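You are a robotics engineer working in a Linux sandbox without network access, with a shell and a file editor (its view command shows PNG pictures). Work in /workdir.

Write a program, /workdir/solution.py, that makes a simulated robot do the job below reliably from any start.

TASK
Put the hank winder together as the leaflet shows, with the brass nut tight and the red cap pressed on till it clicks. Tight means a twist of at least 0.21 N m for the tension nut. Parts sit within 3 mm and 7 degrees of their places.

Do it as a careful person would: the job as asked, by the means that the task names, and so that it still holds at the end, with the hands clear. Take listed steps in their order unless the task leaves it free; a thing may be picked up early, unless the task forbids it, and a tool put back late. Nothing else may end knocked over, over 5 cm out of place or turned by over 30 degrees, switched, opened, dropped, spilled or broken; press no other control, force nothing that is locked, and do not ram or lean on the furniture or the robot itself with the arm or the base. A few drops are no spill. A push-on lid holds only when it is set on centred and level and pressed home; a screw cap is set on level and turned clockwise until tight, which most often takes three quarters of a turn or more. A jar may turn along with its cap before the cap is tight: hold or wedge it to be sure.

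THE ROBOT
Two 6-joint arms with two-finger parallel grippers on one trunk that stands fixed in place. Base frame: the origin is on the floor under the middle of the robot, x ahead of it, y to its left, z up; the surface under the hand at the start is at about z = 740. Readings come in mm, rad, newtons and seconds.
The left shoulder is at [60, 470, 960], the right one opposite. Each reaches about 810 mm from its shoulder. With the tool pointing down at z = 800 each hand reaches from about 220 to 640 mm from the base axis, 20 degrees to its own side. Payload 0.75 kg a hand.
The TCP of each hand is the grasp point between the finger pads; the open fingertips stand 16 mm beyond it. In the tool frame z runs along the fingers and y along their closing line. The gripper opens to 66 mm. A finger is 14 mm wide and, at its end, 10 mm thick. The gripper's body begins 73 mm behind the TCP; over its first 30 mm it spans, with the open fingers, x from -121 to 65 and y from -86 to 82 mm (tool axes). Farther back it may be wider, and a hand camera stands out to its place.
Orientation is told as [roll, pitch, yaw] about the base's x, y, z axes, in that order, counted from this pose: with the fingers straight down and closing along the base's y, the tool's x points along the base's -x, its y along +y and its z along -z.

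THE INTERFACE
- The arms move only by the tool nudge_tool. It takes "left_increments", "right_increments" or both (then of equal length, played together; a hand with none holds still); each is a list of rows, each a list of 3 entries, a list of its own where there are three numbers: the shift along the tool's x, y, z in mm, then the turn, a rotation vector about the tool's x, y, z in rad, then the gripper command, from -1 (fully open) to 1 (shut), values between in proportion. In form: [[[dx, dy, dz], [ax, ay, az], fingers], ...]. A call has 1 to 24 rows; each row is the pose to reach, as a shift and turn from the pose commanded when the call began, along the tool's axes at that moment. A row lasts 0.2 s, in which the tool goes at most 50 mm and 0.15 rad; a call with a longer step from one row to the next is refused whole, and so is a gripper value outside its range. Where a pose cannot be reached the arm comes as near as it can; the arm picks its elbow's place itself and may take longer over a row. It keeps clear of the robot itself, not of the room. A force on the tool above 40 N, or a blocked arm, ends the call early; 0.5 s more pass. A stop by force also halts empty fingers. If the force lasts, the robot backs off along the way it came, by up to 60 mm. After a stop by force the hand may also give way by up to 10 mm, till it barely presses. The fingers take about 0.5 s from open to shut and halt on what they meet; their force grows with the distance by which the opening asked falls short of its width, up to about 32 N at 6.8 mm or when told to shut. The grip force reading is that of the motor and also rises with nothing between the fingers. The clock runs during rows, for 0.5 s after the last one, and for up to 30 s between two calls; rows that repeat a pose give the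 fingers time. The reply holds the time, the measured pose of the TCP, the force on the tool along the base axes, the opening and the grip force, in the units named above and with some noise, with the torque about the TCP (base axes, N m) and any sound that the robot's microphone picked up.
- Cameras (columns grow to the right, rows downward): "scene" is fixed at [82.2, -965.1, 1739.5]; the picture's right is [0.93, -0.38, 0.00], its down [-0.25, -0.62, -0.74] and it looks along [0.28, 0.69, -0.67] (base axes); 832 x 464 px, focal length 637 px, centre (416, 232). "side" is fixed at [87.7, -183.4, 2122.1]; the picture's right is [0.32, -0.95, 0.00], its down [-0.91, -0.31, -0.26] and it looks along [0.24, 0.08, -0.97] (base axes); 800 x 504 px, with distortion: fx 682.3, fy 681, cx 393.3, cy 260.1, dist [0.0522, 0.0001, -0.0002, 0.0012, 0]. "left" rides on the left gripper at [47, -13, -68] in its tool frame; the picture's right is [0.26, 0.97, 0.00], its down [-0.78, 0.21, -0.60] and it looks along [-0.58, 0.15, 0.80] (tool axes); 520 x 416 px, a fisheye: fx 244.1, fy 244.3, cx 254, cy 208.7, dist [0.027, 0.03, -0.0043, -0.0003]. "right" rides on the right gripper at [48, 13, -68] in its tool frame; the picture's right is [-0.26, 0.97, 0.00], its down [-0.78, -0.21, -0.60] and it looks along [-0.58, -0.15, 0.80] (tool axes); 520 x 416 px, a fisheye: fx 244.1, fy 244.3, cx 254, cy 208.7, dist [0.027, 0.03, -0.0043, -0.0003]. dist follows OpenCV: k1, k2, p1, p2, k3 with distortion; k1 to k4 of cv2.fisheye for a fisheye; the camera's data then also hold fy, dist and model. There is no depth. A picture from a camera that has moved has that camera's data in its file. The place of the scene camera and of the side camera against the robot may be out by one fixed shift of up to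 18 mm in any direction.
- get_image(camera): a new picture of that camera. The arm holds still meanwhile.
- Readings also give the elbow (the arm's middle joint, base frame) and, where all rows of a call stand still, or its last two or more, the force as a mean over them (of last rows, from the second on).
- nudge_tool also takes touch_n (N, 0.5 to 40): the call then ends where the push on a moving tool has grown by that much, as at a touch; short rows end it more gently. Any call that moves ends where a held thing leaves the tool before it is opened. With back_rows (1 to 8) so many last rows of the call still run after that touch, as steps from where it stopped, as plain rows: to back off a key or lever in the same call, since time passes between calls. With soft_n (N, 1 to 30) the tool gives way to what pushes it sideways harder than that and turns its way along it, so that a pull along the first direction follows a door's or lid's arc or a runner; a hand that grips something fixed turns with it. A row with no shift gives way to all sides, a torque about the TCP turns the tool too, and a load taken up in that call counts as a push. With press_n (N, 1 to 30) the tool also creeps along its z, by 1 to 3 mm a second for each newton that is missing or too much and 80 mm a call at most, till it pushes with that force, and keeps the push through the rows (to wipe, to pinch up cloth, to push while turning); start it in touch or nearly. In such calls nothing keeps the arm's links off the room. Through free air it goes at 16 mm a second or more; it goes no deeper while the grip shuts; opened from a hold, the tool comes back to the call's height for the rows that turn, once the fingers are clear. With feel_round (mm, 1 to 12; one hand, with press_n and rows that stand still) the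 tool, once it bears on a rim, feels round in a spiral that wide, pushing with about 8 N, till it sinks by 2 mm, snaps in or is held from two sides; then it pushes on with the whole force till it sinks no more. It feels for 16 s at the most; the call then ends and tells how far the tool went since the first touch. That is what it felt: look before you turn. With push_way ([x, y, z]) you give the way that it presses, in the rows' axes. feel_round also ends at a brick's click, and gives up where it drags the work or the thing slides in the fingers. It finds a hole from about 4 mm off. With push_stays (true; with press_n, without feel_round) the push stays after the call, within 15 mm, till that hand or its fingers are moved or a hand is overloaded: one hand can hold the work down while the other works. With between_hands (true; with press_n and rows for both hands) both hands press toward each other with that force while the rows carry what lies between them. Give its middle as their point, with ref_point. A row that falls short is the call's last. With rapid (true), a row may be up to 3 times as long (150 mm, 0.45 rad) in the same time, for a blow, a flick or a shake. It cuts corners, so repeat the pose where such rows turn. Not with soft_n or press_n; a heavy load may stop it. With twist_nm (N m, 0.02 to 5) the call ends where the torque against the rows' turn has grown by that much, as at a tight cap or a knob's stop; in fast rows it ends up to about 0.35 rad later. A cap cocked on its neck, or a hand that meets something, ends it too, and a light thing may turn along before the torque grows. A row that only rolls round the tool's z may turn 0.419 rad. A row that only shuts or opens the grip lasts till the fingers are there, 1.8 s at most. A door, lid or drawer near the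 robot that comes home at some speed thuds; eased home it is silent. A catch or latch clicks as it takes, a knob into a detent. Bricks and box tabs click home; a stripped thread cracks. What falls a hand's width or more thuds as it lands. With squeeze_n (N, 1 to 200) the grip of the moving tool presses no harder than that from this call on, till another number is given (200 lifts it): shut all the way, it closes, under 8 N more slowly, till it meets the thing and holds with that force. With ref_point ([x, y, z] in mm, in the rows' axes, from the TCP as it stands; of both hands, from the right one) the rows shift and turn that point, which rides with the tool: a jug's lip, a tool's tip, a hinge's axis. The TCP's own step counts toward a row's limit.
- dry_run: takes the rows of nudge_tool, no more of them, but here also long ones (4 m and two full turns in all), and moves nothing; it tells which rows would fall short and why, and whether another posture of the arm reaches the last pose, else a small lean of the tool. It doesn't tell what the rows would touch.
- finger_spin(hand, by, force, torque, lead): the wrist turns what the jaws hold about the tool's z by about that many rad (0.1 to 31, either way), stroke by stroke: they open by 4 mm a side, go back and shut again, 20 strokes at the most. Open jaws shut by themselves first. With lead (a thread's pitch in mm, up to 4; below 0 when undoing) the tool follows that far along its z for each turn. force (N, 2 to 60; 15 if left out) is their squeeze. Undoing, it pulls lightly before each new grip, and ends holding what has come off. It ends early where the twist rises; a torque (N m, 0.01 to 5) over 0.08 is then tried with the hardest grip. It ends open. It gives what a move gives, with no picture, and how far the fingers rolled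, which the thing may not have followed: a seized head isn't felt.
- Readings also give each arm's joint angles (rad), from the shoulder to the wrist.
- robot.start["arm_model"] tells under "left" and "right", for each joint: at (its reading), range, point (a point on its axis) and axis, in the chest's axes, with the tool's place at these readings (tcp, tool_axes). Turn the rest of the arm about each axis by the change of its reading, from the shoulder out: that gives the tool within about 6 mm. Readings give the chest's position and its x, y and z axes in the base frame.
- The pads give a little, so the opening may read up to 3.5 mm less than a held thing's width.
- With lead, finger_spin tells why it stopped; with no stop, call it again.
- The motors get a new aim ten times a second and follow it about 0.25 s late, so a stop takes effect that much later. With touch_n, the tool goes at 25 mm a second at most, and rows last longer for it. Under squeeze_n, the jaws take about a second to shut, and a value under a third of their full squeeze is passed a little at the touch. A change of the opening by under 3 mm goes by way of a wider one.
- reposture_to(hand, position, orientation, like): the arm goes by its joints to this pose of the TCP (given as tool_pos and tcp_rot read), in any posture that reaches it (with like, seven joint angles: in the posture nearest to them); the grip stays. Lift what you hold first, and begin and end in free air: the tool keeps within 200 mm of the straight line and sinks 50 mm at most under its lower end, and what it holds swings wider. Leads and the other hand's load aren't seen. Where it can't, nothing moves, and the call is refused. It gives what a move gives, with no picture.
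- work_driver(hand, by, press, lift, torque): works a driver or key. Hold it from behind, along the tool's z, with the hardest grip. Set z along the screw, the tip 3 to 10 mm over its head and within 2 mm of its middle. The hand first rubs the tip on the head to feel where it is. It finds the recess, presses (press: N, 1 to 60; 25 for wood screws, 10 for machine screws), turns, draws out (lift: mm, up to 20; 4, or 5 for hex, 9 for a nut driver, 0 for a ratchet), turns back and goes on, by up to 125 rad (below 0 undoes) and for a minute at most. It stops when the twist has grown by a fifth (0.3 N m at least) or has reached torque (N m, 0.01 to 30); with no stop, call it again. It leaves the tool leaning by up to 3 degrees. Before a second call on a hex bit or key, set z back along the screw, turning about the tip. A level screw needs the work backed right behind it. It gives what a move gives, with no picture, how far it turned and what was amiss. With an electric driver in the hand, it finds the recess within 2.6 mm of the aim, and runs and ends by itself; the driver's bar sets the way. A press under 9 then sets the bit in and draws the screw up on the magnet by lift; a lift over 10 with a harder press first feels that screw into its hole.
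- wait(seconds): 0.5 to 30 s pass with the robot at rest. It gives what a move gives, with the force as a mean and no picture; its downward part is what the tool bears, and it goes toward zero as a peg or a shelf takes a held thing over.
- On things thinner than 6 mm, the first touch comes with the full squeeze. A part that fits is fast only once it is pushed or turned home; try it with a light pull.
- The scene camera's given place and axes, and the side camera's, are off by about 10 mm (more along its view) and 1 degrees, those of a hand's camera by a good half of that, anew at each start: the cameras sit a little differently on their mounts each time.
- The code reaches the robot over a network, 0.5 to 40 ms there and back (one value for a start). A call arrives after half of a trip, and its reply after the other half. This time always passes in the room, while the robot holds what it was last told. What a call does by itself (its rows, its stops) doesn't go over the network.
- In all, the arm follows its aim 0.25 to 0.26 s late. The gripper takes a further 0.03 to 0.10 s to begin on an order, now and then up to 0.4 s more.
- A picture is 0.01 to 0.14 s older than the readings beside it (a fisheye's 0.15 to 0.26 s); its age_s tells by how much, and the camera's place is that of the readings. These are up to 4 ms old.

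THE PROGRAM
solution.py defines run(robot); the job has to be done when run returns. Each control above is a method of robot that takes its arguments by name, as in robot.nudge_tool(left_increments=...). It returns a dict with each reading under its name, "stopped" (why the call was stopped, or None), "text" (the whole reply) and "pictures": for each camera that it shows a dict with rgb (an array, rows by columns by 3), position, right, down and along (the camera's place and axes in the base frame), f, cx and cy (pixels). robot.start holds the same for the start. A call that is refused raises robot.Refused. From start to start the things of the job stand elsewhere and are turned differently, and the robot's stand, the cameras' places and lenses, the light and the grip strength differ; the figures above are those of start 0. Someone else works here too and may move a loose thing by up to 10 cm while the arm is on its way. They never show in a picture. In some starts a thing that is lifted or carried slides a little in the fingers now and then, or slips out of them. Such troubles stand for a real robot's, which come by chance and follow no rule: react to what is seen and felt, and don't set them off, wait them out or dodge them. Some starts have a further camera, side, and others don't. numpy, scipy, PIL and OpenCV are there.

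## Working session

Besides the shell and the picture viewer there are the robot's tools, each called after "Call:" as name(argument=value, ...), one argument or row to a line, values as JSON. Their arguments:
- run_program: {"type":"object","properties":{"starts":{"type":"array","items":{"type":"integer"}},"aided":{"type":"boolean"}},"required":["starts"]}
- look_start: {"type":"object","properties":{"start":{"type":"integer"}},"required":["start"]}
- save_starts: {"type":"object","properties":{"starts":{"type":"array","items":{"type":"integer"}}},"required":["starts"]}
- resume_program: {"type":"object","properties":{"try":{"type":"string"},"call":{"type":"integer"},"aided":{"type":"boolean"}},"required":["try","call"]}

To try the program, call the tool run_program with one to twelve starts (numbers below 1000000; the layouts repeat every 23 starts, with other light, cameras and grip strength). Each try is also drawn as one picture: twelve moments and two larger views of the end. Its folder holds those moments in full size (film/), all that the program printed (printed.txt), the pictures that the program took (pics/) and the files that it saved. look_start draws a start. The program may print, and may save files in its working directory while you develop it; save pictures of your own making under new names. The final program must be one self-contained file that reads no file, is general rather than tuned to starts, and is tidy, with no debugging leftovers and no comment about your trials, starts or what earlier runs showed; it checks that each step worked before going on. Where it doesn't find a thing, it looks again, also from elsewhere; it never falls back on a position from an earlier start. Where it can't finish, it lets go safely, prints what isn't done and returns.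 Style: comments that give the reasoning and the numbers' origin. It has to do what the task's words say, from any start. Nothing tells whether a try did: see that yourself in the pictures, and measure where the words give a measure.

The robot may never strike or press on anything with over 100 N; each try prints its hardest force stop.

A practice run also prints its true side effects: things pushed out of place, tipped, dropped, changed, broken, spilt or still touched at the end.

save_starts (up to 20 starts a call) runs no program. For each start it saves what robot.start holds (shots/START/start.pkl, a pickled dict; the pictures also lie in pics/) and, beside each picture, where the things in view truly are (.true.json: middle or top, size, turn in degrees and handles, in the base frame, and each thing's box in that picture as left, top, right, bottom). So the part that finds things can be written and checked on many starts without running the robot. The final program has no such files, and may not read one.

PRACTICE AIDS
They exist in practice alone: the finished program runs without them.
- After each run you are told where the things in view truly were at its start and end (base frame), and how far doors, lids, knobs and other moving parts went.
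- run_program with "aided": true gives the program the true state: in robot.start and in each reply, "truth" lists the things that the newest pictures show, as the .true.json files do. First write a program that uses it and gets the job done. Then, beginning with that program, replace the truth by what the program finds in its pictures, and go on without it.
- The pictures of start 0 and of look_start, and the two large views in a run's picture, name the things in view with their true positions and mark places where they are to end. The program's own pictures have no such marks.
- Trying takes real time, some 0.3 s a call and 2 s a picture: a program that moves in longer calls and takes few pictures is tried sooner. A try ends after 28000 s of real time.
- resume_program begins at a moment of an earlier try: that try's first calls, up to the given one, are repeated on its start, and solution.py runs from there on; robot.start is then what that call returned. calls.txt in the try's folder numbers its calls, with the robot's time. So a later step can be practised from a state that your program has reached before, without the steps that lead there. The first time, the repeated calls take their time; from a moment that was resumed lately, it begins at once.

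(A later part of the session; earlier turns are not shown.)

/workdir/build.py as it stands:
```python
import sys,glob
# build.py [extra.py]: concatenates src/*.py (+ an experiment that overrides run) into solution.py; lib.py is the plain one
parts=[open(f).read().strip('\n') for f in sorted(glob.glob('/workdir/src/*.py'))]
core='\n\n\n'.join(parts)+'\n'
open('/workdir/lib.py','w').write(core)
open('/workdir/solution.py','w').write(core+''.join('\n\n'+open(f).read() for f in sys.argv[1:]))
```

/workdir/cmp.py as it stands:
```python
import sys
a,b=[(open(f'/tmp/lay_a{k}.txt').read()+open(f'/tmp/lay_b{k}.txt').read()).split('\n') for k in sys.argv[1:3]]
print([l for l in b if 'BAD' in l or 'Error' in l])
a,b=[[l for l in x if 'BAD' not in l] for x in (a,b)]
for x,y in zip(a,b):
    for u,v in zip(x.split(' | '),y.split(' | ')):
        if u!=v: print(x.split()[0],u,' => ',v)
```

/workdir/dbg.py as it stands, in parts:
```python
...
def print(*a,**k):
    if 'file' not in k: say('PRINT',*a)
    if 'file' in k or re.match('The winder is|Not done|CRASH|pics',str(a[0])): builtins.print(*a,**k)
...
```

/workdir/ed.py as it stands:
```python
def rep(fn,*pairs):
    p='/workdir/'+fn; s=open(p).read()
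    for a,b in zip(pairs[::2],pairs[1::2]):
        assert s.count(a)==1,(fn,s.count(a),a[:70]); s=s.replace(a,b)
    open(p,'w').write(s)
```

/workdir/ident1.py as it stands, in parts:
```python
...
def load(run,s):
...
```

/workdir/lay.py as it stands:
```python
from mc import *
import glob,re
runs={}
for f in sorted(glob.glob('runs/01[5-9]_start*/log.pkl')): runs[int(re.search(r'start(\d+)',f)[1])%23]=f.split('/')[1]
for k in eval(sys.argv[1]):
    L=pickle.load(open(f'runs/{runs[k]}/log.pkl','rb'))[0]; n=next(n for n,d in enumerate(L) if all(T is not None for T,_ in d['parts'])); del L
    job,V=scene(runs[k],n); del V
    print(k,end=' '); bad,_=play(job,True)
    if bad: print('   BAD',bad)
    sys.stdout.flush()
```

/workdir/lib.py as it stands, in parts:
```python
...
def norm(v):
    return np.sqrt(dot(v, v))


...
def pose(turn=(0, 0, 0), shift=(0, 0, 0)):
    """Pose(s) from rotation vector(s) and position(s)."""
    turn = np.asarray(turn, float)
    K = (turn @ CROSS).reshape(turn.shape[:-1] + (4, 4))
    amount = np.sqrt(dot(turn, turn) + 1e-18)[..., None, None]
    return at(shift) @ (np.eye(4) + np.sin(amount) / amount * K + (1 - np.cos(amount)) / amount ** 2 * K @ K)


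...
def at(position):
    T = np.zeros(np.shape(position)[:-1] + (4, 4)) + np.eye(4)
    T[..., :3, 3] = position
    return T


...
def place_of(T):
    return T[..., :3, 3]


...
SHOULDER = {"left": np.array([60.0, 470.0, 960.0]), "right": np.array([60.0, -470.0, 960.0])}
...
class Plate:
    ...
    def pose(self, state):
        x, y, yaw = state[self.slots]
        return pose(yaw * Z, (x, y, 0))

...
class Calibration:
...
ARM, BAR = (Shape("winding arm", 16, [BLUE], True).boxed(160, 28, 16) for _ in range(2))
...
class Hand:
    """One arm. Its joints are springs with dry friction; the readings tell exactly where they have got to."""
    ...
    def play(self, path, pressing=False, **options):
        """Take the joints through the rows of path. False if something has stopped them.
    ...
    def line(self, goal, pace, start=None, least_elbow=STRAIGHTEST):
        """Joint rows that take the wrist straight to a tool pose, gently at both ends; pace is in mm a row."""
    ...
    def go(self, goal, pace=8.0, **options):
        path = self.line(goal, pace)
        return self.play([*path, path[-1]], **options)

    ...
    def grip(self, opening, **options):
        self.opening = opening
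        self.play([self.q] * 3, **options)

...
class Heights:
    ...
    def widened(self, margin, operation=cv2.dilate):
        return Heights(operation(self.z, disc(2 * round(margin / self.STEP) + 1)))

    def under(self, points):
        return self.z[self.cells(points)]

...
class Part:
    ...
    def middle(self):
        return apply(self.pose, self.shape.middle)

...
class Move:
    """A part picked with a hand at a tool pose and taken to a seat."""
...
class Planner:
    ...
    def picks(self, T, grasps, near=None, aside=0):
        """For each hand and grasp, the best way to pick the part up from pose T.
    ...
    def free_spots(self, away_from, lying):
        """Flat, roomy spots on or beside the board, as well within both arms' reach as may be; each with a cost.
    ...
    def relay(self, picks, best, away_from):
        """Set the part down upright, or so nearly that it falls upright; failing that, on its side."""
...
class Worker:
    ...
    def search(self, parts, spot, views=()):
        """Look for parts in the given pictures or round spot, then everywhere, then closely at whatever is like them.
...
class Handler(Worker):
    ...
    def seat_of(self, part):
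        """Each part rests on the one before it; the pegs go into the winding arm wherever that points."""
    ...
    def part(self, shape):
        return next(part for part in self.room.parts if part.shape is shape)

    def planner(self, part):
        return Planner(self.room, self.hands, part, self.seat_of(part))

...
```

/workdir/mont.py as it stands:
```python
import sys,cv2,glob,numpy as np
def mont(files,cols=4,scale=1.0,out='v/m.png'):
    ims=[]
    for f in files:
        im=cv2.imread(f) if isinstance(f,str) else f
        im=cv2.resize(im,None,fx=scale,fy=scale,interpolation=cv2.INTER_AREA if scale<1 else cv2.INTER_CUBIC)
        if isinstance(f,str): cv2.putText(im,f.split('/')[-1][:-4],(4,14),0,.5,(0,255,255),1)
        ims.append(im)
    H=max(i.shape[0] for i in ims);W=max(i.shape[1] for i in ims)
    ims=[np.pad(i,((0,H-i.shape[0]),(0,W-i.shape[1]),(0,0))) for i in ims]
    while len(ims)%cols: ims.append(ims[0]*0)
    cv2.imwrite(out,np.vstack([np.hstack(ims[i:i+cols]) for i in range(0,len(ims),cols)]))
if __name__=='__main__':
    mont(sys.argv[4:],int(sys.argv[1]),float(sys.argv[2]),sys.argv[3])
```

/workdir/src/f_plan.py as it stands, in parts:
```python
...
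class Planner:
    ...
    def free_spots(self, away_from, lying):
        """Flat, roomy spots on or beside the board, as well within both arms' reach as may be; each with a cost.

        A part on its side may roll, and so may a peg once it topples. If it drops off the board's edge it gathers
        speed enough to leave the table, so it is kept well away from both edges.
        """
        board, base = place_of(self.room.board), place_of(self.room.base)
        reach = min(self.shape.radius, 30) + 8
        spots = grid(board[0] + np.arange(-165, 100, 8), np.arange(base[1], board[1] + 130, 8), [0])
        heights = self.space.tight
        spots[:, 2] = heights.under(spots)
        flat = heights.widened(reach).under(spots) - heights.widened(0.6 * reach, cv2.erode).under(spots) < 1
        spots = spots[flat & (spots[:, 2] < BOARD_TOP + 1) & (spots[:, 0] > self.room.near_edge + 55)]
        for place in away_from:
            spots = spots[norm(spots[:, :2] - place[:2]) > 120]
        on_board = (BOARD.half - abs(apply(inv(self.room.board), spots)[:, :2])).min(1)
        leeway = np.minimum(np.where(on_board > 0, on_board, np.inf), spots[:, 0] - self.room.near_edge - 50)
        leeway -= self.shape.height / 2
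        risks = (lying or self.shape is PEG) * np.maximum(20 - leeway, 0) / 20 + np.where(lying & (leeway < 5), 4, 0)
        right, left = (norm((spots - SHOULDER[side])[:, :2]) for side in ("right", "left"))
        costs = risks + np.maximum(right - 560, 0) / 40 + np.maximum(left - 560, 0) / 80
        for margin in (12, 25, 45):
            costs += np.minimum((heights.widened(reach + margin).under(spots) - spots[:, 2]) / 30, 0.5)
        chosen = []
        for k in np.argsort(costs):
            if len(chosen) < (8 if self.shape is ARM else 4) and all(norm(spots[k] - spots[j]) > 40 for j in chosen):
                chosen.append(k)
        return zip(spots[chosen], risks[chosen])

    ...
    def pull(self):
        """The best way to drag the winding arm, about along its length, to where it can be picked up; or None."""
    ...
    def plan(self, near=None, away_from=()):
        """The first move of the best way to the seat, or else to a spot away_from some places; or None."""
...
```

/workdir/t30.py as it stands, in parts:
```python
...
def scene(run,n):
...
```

```bash
cd /workdir && python - <<'E'
from ed import rep
rep('src/f_plan.py', '''        speed enough to leave the table, so it is kept well away from both edges.
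''','''        speed enough to leave the table, so it is kept well away from both edges. The long winding arm may tumble by
        most of its length if it is dropped, so it is kept that far from the table's edge.
''',
'''        right, left = (norm((spots - SHOULDER[side])[:, :2]) for side in ("right", "left"))
''','''        risks += (self.shape is ARM) * np.maximum(self.room.near_edge + 130 - spots[:, 0], 0) / 20
        right, left = (norm((spots - SHOULDER[side])[:, :2]) for side in ("right", "left"))
''')
E
python build.py dbg.py; (python lay.py "range(0,12)" > /tmp/lay_a4.txt 2>&1 &) ; python lay.py "range(12,23)" > /tmp/lay_b4.txt 2>&1; sleep 30; python cmp.py 3 4; grep -o 'g arm:[^|]*' /tmp/lay_a4.txt /tmp/lay_b4.txt | cut -d: -f3- | cat -n
```

```text
[]
1 g arm:l-5(2.6)>408,6/0 r-10(0.5)  =>  g arm:l-5(2.7)>408,6/0 r-10(0.5)
2 g arm:l-20(3.2)>343,-140/0 r0(0.1)  =>  g arm:l-5(3.2)>423,19/0 r-10(1.2)
3 g arm:l-25(3.1)>363,-119/0 r0(0.1)  =>  g arm:l5(7.9)>435,48/0 r-20(2.0)
4 g arm:PULLl[-19.   6.   0.](4.1,0s) r45(6.4)>410,7/0 r-10(0.5)  =>  g arm:PULLl[-19.   6.   0.](4.1,0s) r45(6.6)>410,7/0 r-10(0.5)
6 g arm:l-35(4.4)>397,-198/0 r0(0.1)  =>  g arm:l-10(4.6)>461,-6/0 r-10(1.1)
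9 g arm:l-20(4.1)>343,-112/0 r0(0.1)  =>  g arm:r-40(6.5)>559,-168/0 r-5(0.3)
13 g arm:l-25(4.8)>338,-148/0 r0(0.1)  =>  g arm:l-25(5.3)>426,-4/0 r-5(0.2)
14 g arm:l-10(2.3)>351,-69/0 r0(0.1)  =>  g arm:l0(11.3)>423,98/0 r-30(3.8)>567,-165/0 r-10(0.5)
15 g arm:l-5(2.2)>349,-28/0 r0(0.1)  =>  g arm:l-5(2.2)>365,-20/0 r0(0.1)
16 g arm:l-35(5.1)>363,-216/0 r0(0.1)  =>  g arm:l35(6.2)>467,-48/0 r-5(0.3)
17 g arm:l-20(3.0)>303,-116/0 r0(0.1)  =>  g arm:l-20(12.1)>319,-124/0 r0(1.4)
18 g arm:l5(3.8)>406,10/0 r-10(0.5)  =>  g arm:l5(3.8)>414,2/0 r-5(0.3)
19 g arm:l0(2.5)>360,55/0 r-10(0.4)  =>  g arm:l0(8.5)>408,79/0 r-20(2.6)
20 g arm:l-20(3.2)>412,4/0 r-10(0.5)  =>  g arm:l-20(3.3)>412,4/0 r-10(0.5)
21 g arm:PULLl[ -8. 160.   0.](2.8,2s) l-35(5.1)>410,7/0 r-10(0.5)  =>  g arm:PULLl[ -8. 160.   0.](2.8,2s) l-35(6.2)>426,15/0 r-10(1.4)
     1	l-30(4.4)>420,-109/0 r0(0.1) 
     2	l-5(2.7)>408,6/0 r-10(0.5) 
     3	l-5(3.2)>423,19/0 r-10(1.2) 
     4	l5(7.9)>435,48/0 r-20(2.0) 
     5	PULLl[-19.   6.   0.](4.1,0s) r45(6.6)>410,7/0 r-10(0.5) 
     6	r-15(2.4) 
     7	l-10(4.6)>461,-6/0 r-10(1.1) 
     8	l-25(4.3)>414,-4/0 r-5(0.1) 
     9	r-20(3.2) 
    10	r-40(6.5)>559,-168/0 r-5(0.3) 
    11	r-10(2.4) 
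    12	r-20(2.2) 
    13	r0(0.1) 
    14	l-25(5.3)>426,-4/0 r-5(0.2) 
    15	l0(11.3)>423,98/0 r-30(3.8)>567,-165/0 r-10(0.5) 
    16	l-5(2.2)>365,-20/0 r0(0.1) 
    17	l35(6.2)>467,-48/0 r-5(0.3) 
    18	l-20(12.1)>319,-124/0 r0(1.4) 
    19	l5(3.8)>414,2/0 r-5(0.3) 
    20	l0(8.5)>408,79/0 r-20(2.6) 
    21	l-20(3.3)>412,4/0 r-10(0.5) 
    22	PULLl[ -8. 160.   0.](2.8,2s) l-35(6.2)>426,15/0 r-10(1.4) 
    23	l-15(2.7)>419,-39/0 r0(0.1) 
```

```bash
cd /workdir && for r in 028_start1018 029_start1032; do python - <<E
import json,glob,numpy as np
fs=[f for f in sorted(glob.glob('runs/$r/pics/*.json')) if not f.split('/')[-1].startswith('000')]
for f in fs[48:76]:
    d=json.load(open(f)); p=np.array(d['position']); a=np.array(d['along']); print(f.split('/')[-1][:-5], (p+a*(760-p[2])/a[2])[:2].round().astype(int).tolist(),round(p[2]), end=' | ')
print()
E
done
```

```text
522_right [398, -165] 892 | 535_right [406, -166] 917 | 539_right [452, -146] 914 | 553_right [527, -152] 908 | 572_right [517, -181] 868 | 577_right [530, -135] 931 | 581_right [631, -177] 1118 | 587_left [631, -10] 867 | 598_left [428, -97] 843 | 608_left [448, -113] 871 | 614_right [423, -19] 880 | 629_right [582, -320] 923 | 651_right [525, -328] 846 | 657_right [559, -325] 892 | 662_left [446, 91] 884 | 675_left [378, -130] 870 | 685_left [374, -130] 886 | 691_right [397, -162] 865 | 704_right [627, -173] 1115 | 707_right [495, -212] 949 | 712_right [426, -105] 936 | 715_right [412, -157] 865 | 725_right [525, -265] 917 | 743_right [517, -299] 871 | 748_right [526, -272] 912 | 752_right [411, 47] 814 | 767_right [386, -129] 866 | 777_right [388, -129] 884 | 
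403_right [371, 28] 875 | 406_right [414, 73] 958 | 411_left [418, -57] 932 | 415_right [593, -175] 1113 | 418_right [462, 55] 857 | 430_right [592, -80] 936 | 443_right [559, -101] 907 | 448_right [599, -80] 942 | 452_right [364, -124] 956 | 532_right [362, -124] 958 | 535_right [549, -18] 933 | 552_right [349, -43] 893 | 564_right [357, -39] 935 | 568_right [418, -39] 924 | 581_right [474, -157] 905 | 600_right [468, -184] 864 | 605_right [478, -133] 932 | 609_right [599, -171] 1121 | 613_left [463, 173] 880 | 626_left [369, -10] 862 | 636_left [379, -21] 888 | 642_right [377, 35] 885 | 655_right [533, -326] 927 | 675_right [473, -331] 849 | 680_right [505, -328] 893 | 685_left [685, 274] 862 | 699_left [409, -22] 839 | 709_left [414, -47] 855 | 
```

```bash
cd /workdir && A=runs/028_start1018/pics; B=runs/029_start1032/pics; ls $B | grep png | sed -n 78,92p | tr '\n' ' '; python mont.py 4 0.6 v/m.png $A/685_left.png $A/691_right.png $A/712_right.png $A/715_right.png $B/709_left.png $(ls $B/*.png | sed -n 81,87p)
```

```text
685_left.png 699_left.png 709_left.png 715_right.png 731_right.png 734_right.png 737_right.png 741_right.png 754_right.png 774_right.png 779_right.png 783_right.png 788_left.png 801_left.png 812_left.png 
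```

View /workdir/v/m.png

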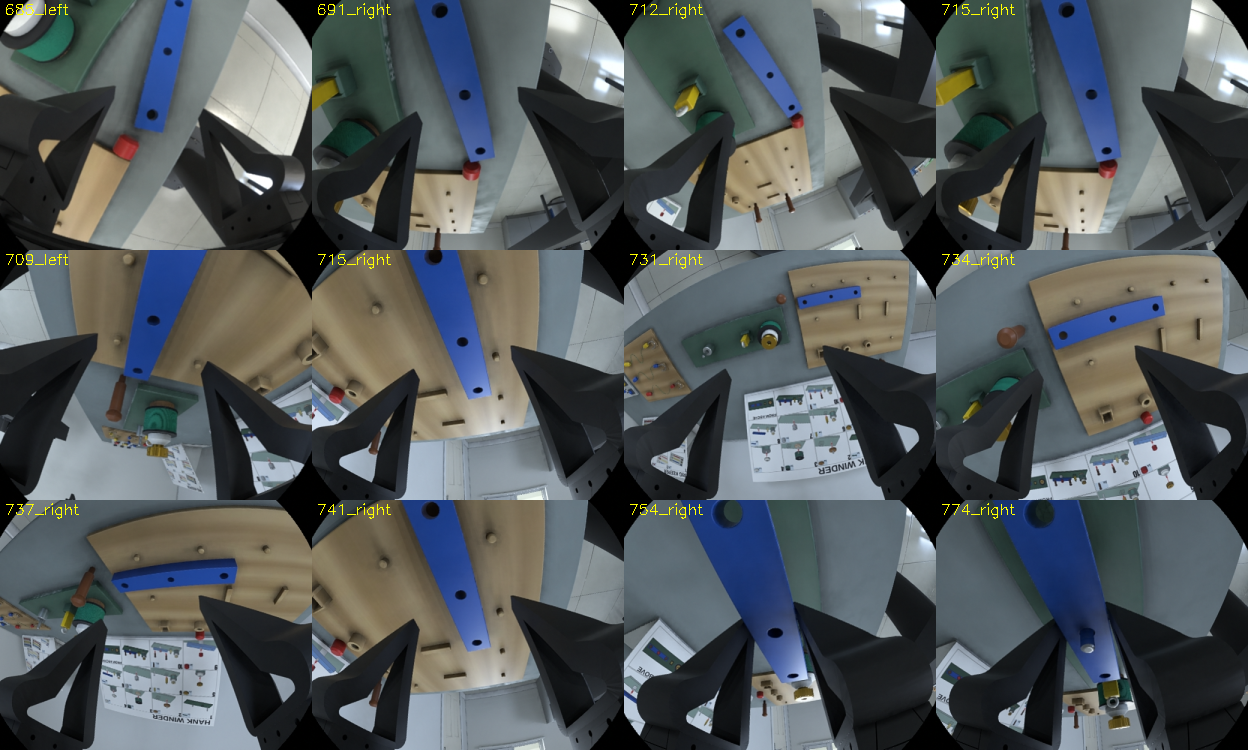

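```bash
cd /workdir && python - <<'E'
import glob,re
for r,p in (('029_start1025',642),('028_start1018',691),('029_start1032',715),('029_start1033',332)):
    pics=sorted(int(f.split('/')[-1][:3]) for f in glob.glob(f'runs/{r}/pics/*.json') if not f.split('/')[-1].startswith('000'))
    calls=[l.split() for l in open(f'runs/{r}/calls.txt')]
    im=[c for c in calls if c[3]=='get_image']
    k=pics.index(p); n=int(im[k][0]); m=int(im[k+1][0]); t=[float(c[1]) for c in calls[n-1:m]]
    print(r,n,[round(b-a,1) for a,b in zip(t,t[1:])])
E
ls runs/029_start1025/film; grep -A12 -E "MOVE .* winding" runs/027_start129/say.txt | cut -c1-160 | tail -22
```

```text
029_start1025 589 [2.3, 1.6, 1.5, 0.9, 1.0, 0.9, 1.1, 2.2, 2.5, 1.6, 5.3, 2.4, 1.0, 0.0]
028_start1018 635 [2.1, 1.7, 0.9, 1.1, 1.0, 1.3, 2.1, 2.1, 1.1, 5.4, 2.1, 1.0, 0.0]
029_start1032 659 [2.1, 0.9, 1.8, 0.9, 0.9, 1.0, 0.9, 1.1, 2.1, 2.6, 2.1, 5.4, 1.1, 1.0, 0.0]
029_start1033 290 [3.1, 2.3, 3.0, 0.9, 1.0, 0.9, 1.3, 4.2, 3.5, 2.0, 5.3, 3.8, 4.1, 1.0, 0.1]
00_0s.png
01_39s.png
02_99s.png
03_140s.png
04_241s.png
05_338s.png
06_520s.png
07_724s.png
08_902s.png
09_1058s.png
10_1304s.png
11_1471s.png
547 904 MOVE 61 winding arm [548.2 314.  764.6] tilt 5 l lean -10 z 7 cost 2.1 relay tilt 0
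553 913  miss [ 0.2 -0.9 -0.2]
555 916 took w 27.7
559 925  inhand 62 [0.7 0.2 4.9] tilt -0.1 
564 931   lower set_down 2.5 from [ 0.8 -0.3  9.8] to [-0.7  0.4 -1.5] F 6
575 950 MOVE 64 winding arm [340.8 -58.2 748.4] tilt 0 r lean -0 z 7 cost 0.1 final
580 957  miss [-0.6 -0.6  0.4]
582 960 took w 27.9
583 963 ! r heard: thud  11 : the held thing left the tool
583 963 PRINT The winding arm: it is not between the fingers.
588 974 plates [ 467.   194.9    0.   459.4 -164.     0. ]
698 1210 search 96 ['winding arm NONE']
711 1239 on winder 99 winding arm NONE
825 1476 search 132 ['winding arm NONE']
838 1506 on winder 135 winding arm NONE
838 1506 PRINT Not done: the winding arm could not be found. Not on the winder: winding arm, red cap, peg, peg.
840 1519 PRINT pics 135 cpu 71 mem 802 fitted 6
```

```bash
cd /workdir && cat > exp7.py <<'E'
def run(robot):
    cal=Calibration(); S=[]; h=Hand(robot,'right',cal,S)
    def arm(tag):
        o=robot.get_image(camera='scene'); o2=robot.get_image(camera='right')
        print(tag,[(x['centre'],x['yaw'],x['tilt']) for oo in (o,o2) for x in oo.get('truth') or [] if 'winding' in x['name']],place_of(h.tool).round(1),h.width,S)
    arm('before')
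    h.grip(0,squeeze_n=SQUEEZE)
    print('w',h.width)
    h.go(at(30*Z)@h.tool,7)
    a=h.tool; over=at(75*Z)@a; goal=at((118,-170,0))@over
    ok=h.play([*h.line(over,22),*h.line(goal,22,over)])
    print(ok,h.reading['stopped'])
    arm('after'); robot.wait(seconds=2); arm('later')
SQUEEZE=200
E
python build.py exp7.py
```

```text
(no output)
```

Call:
resume_program(
  try="027_start129",
  call=580,
  aided=true,
)

```text
start 129: the program ran to its end; ended at 968 s after 10 calls; force stops 0; side effects: winder bush is still touched; picture: runs/030_start129/film.png
truly, at the start (base frame, mm): cork drag washer middle [470.0, 165.0, 755.0], turned -33.0 degrees; feed spool middle [338.0, 352.0, 769.0], turned -98.0 degrees; tension cone middle [607.0, 146.0, 757.0], turned -96.0 degrees; line guide middle [560.0, 70.0, 782.0], turned -90.0 degrees; arm bush middle [303.0, 241.0, 754.0], turned -131.0 degrees; winding arm middle [551.0, 313.0, 764.0], turned -20.0 degrees; hank peg middle [373.0, 234.0, 782.0], turned -60.0 degrees; hank peg middle [625.0, 214.0, 773.0], turned 25.0 degrees; tension nut middle [322.0, 3.0, 749.0], turned -32.0 degrees; spindle cap middle [291.0, 143.0, 749.0], turned -103.0 degrees; winder parts board middle [470.0, 195.0, 752.0], turned -90.0 degrees; winder base middle [460.0, -165.0, 787.0], turned -90.0 degrees
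truly, at the end (base frame, mm): cork drag washer middle [455.0, -52.0, 760.0], turned -82.0 degrees; feed spool middle [456.0, -52.0, 786.0], turned 119.0 degrees; tension cone middle [455.0, -52.0, 814.0], turned -149.0 degrees; line guide middle [309.0, -132.0, 746.0], turned 52.0 degrees; arm bush middle [461.0, -198.0, 840.0], turned -174.0 degrees; winding arm middle [346.0, -77.0, 748.0], turned -52.0 degrees; hank peg middle [369.0, 257.0, 758.0], turned 3.0 degrees; hank peg middle [625.0, 214.0, 773.0], turned 25.0 degrees; tension nut middle [456.0, -51.0, 831.0], turned -62.0 degrees; spindle cap middle [291.0, 143.0, 749.0], turned -103.0 degrees; winder base middle [458.0, -166.0, 787.0], turned -89.0 degrees; yellow beaded hook middle [377.0, -458.0, 756.0], turned -82.0 degrees; blue beaded hook middle [462.0, -476.0, 756.0], turned -96.0 degrees; red beaded hook middle [559.0, -462.0, 756.0], turned -76.0 degrees; yellow rig braid middle [390.0, -563.0, 750.0]; rig parts board middle [470.0, -575.0, 747.0], turned -90.0 degrees
before [([345.0, -75.0, 748.0], -54.0, 0), ([345.0, -75.0, 748.0], -54.0, 0)] [347.7 -29.  773.2] 43.0 []
w 25.0
True None
after [([346.0, -77.0, 748.0], -52.0, 0), ([346.0, -77.0, 748.0], -52.0, 0)] [ 461.  -204.3  857.2] 25.0 []
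later [([346.0, -77.0, 748.0], -52.0, 0), ([346.0, -77.0, 748.0], -52.0, 0)] [ 461.  -204.3  857.2] 25.0 []
```

```bash
cd /workdir && python build.py dbg.py && cat > t56.py <<'E'
from mc import *
import glob,re
runs={}
for f in sorted(glob.glob('runs/01[5-9]_start*/log.pkl')): runs[int(re.search(r'start(\d+)',f)[1])%23]=f.split('/')[1]
for k in eval(sys.argv[1]):
    L=pickle.load(open(f'runs/{runs[k]}/log.pkl','rb'))[0]; n=next(n for n,d in enumerate(L) if all(T is not None for T,_ in d['parts'])); del L
    job,V=scene(runs[k],n); del V
    for p in job.room.parts[:6]:
        p.pose=job.seat_of(p).pose; p.fitted=True; job.nut_tight=job.room.parts[3].fitted
    arm=job.part(ARM); pl=job.planner(arm); picks=pl.picks(arm.pose,pl.grasps)
    b=place_of(job.room.board); print(k,'edge %.0f'%job.room.near_edge,'board',b[:2].round(),[(*s[:2].round().astype(int).tolist(),round(float(c),1)) for s,c in pl.free_spots((),False)],[p.middle[:2].round().astype(int).tolist() for p in job.room.parts[7:]])
    out=[]
    for x in range(-110,11,20):
        for y in range(-210,-40,20):
            s=np.r_[b[0]+x,b[1]+y,0]; s[2]=pl.space.tight.widened(12).under(s)
            if s[2]>750: continue
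            pl.free_spots=lambda *a:[(s,0)]
            m=pl.relay(picks,Move(9),())
            if m.hand: out.append((round(float(m.cost),1),*s.round().astype(int).tolist(),m.hand.side[0],round(np.degrees(m.grasp.lean)),round(float(np.degrees(np.arctan2(*m.seat.pose[1::-1,0]))))))
    print('   ',sorted(out)[:8],flush=True)
E
(python t56.py "[3,9,14]" > /tmp/a.txt 2>&1 &); timeout 560 python t56.py "[16,17,19]"; sleep 10; cat /tmp/a.txt
```

```text
16 edge 272 board [528.  38.] [(467, -48, 0.0), (475, -104, 0.0), (403, -184, 0.0), (411, 112, 0.0), (507, -24, 0.0), (403, -232, 0.0), (475, 80, 0.0), (403, -280, 0.0)] [[487, 203], [400, 249], [333, 0]]
    [(5.1, 418, -132, 749, 'l', 30, 105), (5.7, 458, -32, 749, 'l', -35, -90), (6.6, 478, -52, 749, 'l', -30, -75), (6.7, 438, -112, 749, 'l', 30, 165), (7.6, 478, -32, 749, 'l', 25, 180)]
17 edge 232 board [420. 148.] [(367, 4, 0.0), (447, 68, 0.0), (519, -148, 0.0), (503, -108, 0.0), (519, -196, 0.0), (511, -68, 0.0), (303, -76, 3.0), (319, -124, 2.1)] [[379, 69], [274, 162], [363, 268]]
    [(2.6, 310, -22, 749, 'l', 0, 0), (2.6, 330, -22, 749, 'l', 5, 0), (3.1, 350, -22, 749, 'l', -5, 0), (3.4, 310, -2, 749, 'l', -5, 0), (5.8, 370, -22, 749, 'l', -15, 0), (7.9, 390, -22, 749, 'l', -5, 0)]
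19 edge 238 board [406. 157.] [(361, 8, 0.3), (369, 64, 0.0), (409, 80, 0.0), (441, 8, 0.0), (361, 104, 0.3), (449, 72, 0.0), (505, -56, 0.0), (441, 112, 0.0)] [[341, -70], [282, 336], [600, 199]]
    [(2.1, 316, -13, 749, 'l', 0, 0), (2.2, 296, -13, 749, 'l', 0, 0), (2.2, 296, 7, 749, 'l', 0, 0), (2.2, 336, -13, 749, 'l', 0, 0), (2.2, 356, -13, 749, 'l', 0, 165), (2.2, 376, -13, 749, 'l', -5, -15), (2.5, 356, 27, 749, 'l', 0, 45), (2.5, 356, 47, 749, 'l', 0, 60)]
3 edge 292 board [488. 147.] [(435, 1, 0.0), (435, 49, 0.0), (467, 81, 0.0), (379, -71, 2.1), (379, -119, 2.1), (507, 73, 0.0), (579, -215, 0.0), (579, -167, 0.0)] [[357, 66], [621, -53], [311, 120]]
    [(2.3, 378, -23, 749, 'l', -10, 0), (2.5, 398, -23, 749, 'l', -10, 0), (3.4, 378, -3, 749, 'l', 0, 0), (3.4, 418, -23, 749, 'l', 20, 180), (3.4, 438, 17, 749, 'l', 10, 60), (5.3, 418, -3, 749, 'l', -10, -120), (6.0, 438, -23, 749, 'l', 15, 180), (7.9, 438, 37, 749, 'l', 0, 60)]
9 edge 280 board [468. 191.] [(415, 39, 0.0), (415, 87, 0.0), (431, 127, 0.0), (351, -33, 3.0), (559, -169, 0.0), (471, 111, 0.0), (351, -81, 3.0), (559, -121, 0.0)] [[585, 381], [505, 375], [589, 107]]
    [(3.4, 358, 21, 749, 'l', 0, 0), (3.6, 378, 21, 749, 'l', 0, 0), (3.6, 378, 41, 749, 'l', 0, 45), (4.5, 398, 21, 749, 'l', 5, 180), (4.5, 398, 41, 749, 'l', 0, 75), (4.7, 358, 41, 749, 'l', 0, 0), (6.7, 418, 21, 749, 'l', 0, 0), (8.9, 438, 21, 749, 'l', 10, 180)]
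```

```bash
cd /workdir && python - <<'E'
from ed import rep
rep('src/f_plan.py', '''        reach = min(self.shape.radius, 30) + 8
''','''        # The winding arm fits only into some gaps and only some ways round, so more spots are tried for it.
        reach, count, apart = (26, 24, 20) if self.shape is ARM else (self.shape.radius + 8, 4, 40)
''',
'''            if len(chosen) < (8 if self.shape is ARM else 4) and all(norm(spots[k] - spots[j]) > 40 for j in chosen):
''','''            if len(chosen) < count and all(norm(spots[k] - spots[j]) > apart for j in chosen):
''')
E
python build.py dbg.py; cat > t57.py <<'E'
from mc import *
import glob,re
runs={}
for f in sorted(glob.glob('runs/01[5-9]_start*/log.pkl')): runs[int(re.search(r'start(\d+)',f)[1])%23]=f.split('/')[1]
for k in eval(sys.argv[1]):
    L=pickle.load(open(f'runs/{runs[k]}/log.pkl','rb'))[0]; n=next(n for n,d in enumerate(L) if all(T is not None for T,_ in d['parts'])); del L
    job,V=scene(runs[k],n); del V
    for p in job.room.parts[:6]:
        p.pose=job.seat_of(p).pose; p.fitted=True; job.nut_tight=job.room.parts[3].fitted
    p=job.part(ARM); o=''
    for _ in range(4):
        t=time.time(); m=job.planner(p).plan()
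        if m is None:
            d=job.planner(p).pull()
            if not d: o+='NONE'; break
            p.pose=d.seat.pose; o+='PULL '; continue
        o+='%s%.0f(%.1f,%.0fs)'%(m.hand.side[0],np.degrees(m.grasp.lean),m.cost,time.time()-t); p.pose=m.seat.pose
        if m.seat.final: break
        o+='>edge+%d,%d z%d yaw %d '%(p.middle[0]-job.room.near_edge,p.middle[1],p.pose[2,3],np.degrees(np.arctan2(*p.pose[1::-1,0])))
    print(k,o,flush=True)
E
(python t57.py "range(12)" > /tmp/a.txt 2>&1 &); timeout 560 python t57.py "range(12,23)" > /tmp/b.txt; sleep 10; cat /tmp/a.txt /tmp/b.txt
```

```text
0 l-25(4.3,1s)>edge+135,-85 z749 yaw -90 r0(0.1,0s)
1 l-10(2.6,1s)>edge+134,-9 z749 yaw -105 r-5(0.2,0s)
2 l-5(2.9,2s)>edge+131,11 z749 yaw 0 r-10(0.9,0s)
3 l-10(2.9,2s)>edge+127,-7 z749 yaw 0 r-5(0.3,0s)
4 PULL r45(6.6,0s)>edge+119,-56 z749 yaw 180 r0(0.1,0s)
5 r-15(2.4,1s)
6 l-10(4.6,1s)>edge+135,-6 z749 yaw -105 r-10(1.1,0s)
7 l-25(4.1,0s)>edge+135,-44 z749 yaw -120 r0(0.0,0s)
8 r-20(3.2,0s)
9 l0(5.9,4s)>edge+103,39 z749 yaw 45 r-10(0.8,0s)
10 r-10(2.4,0s)
11 r-20(2.2,0s)
12 r0(0.1,1s)
13 l-25(5.0,1s)>edge+135,-20 z749 yaw -120 r-5(0.2,0s)
14 l0(5.0,4s)>edge+103,42 z749 yaw 45 r-10(0.8,0s)
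15 l-5(2.2,1s)>edge+131,-20 z749 yaw 14 r0(0.1,0s)
16 l35(4.5,0s)>edge+131,-56 z749 yaw 90 r0(0.1,0s)
17 l15(3.2,2s)>edge+135,-4 z749 yaw 180 r-10(0.5,0s)
18 l5(3.8,1s)>edge+135,2 z749 yaw -90 r-5(0.3,0s)
19 l-5(2.6,1s)>edge+131,0 z749 yaw 0 r-5(0.2,0s)
20 l-20(3.3,1s)>edge+127,4 z749 yaw 0 r-10(0.5,0s)
21 PULL l-35(5.2,1s)>edge+134,7 z749 yaw 0 r-10(0.7,0s)
22 l-15(2.7,1s)>edge+135,-39 z749 yaw -75 r0(0.1,0s)
```

```bash
cd /workdir && cp -r src bak/src_031 && python build.py dbg.py
```

```text
(no output)
```

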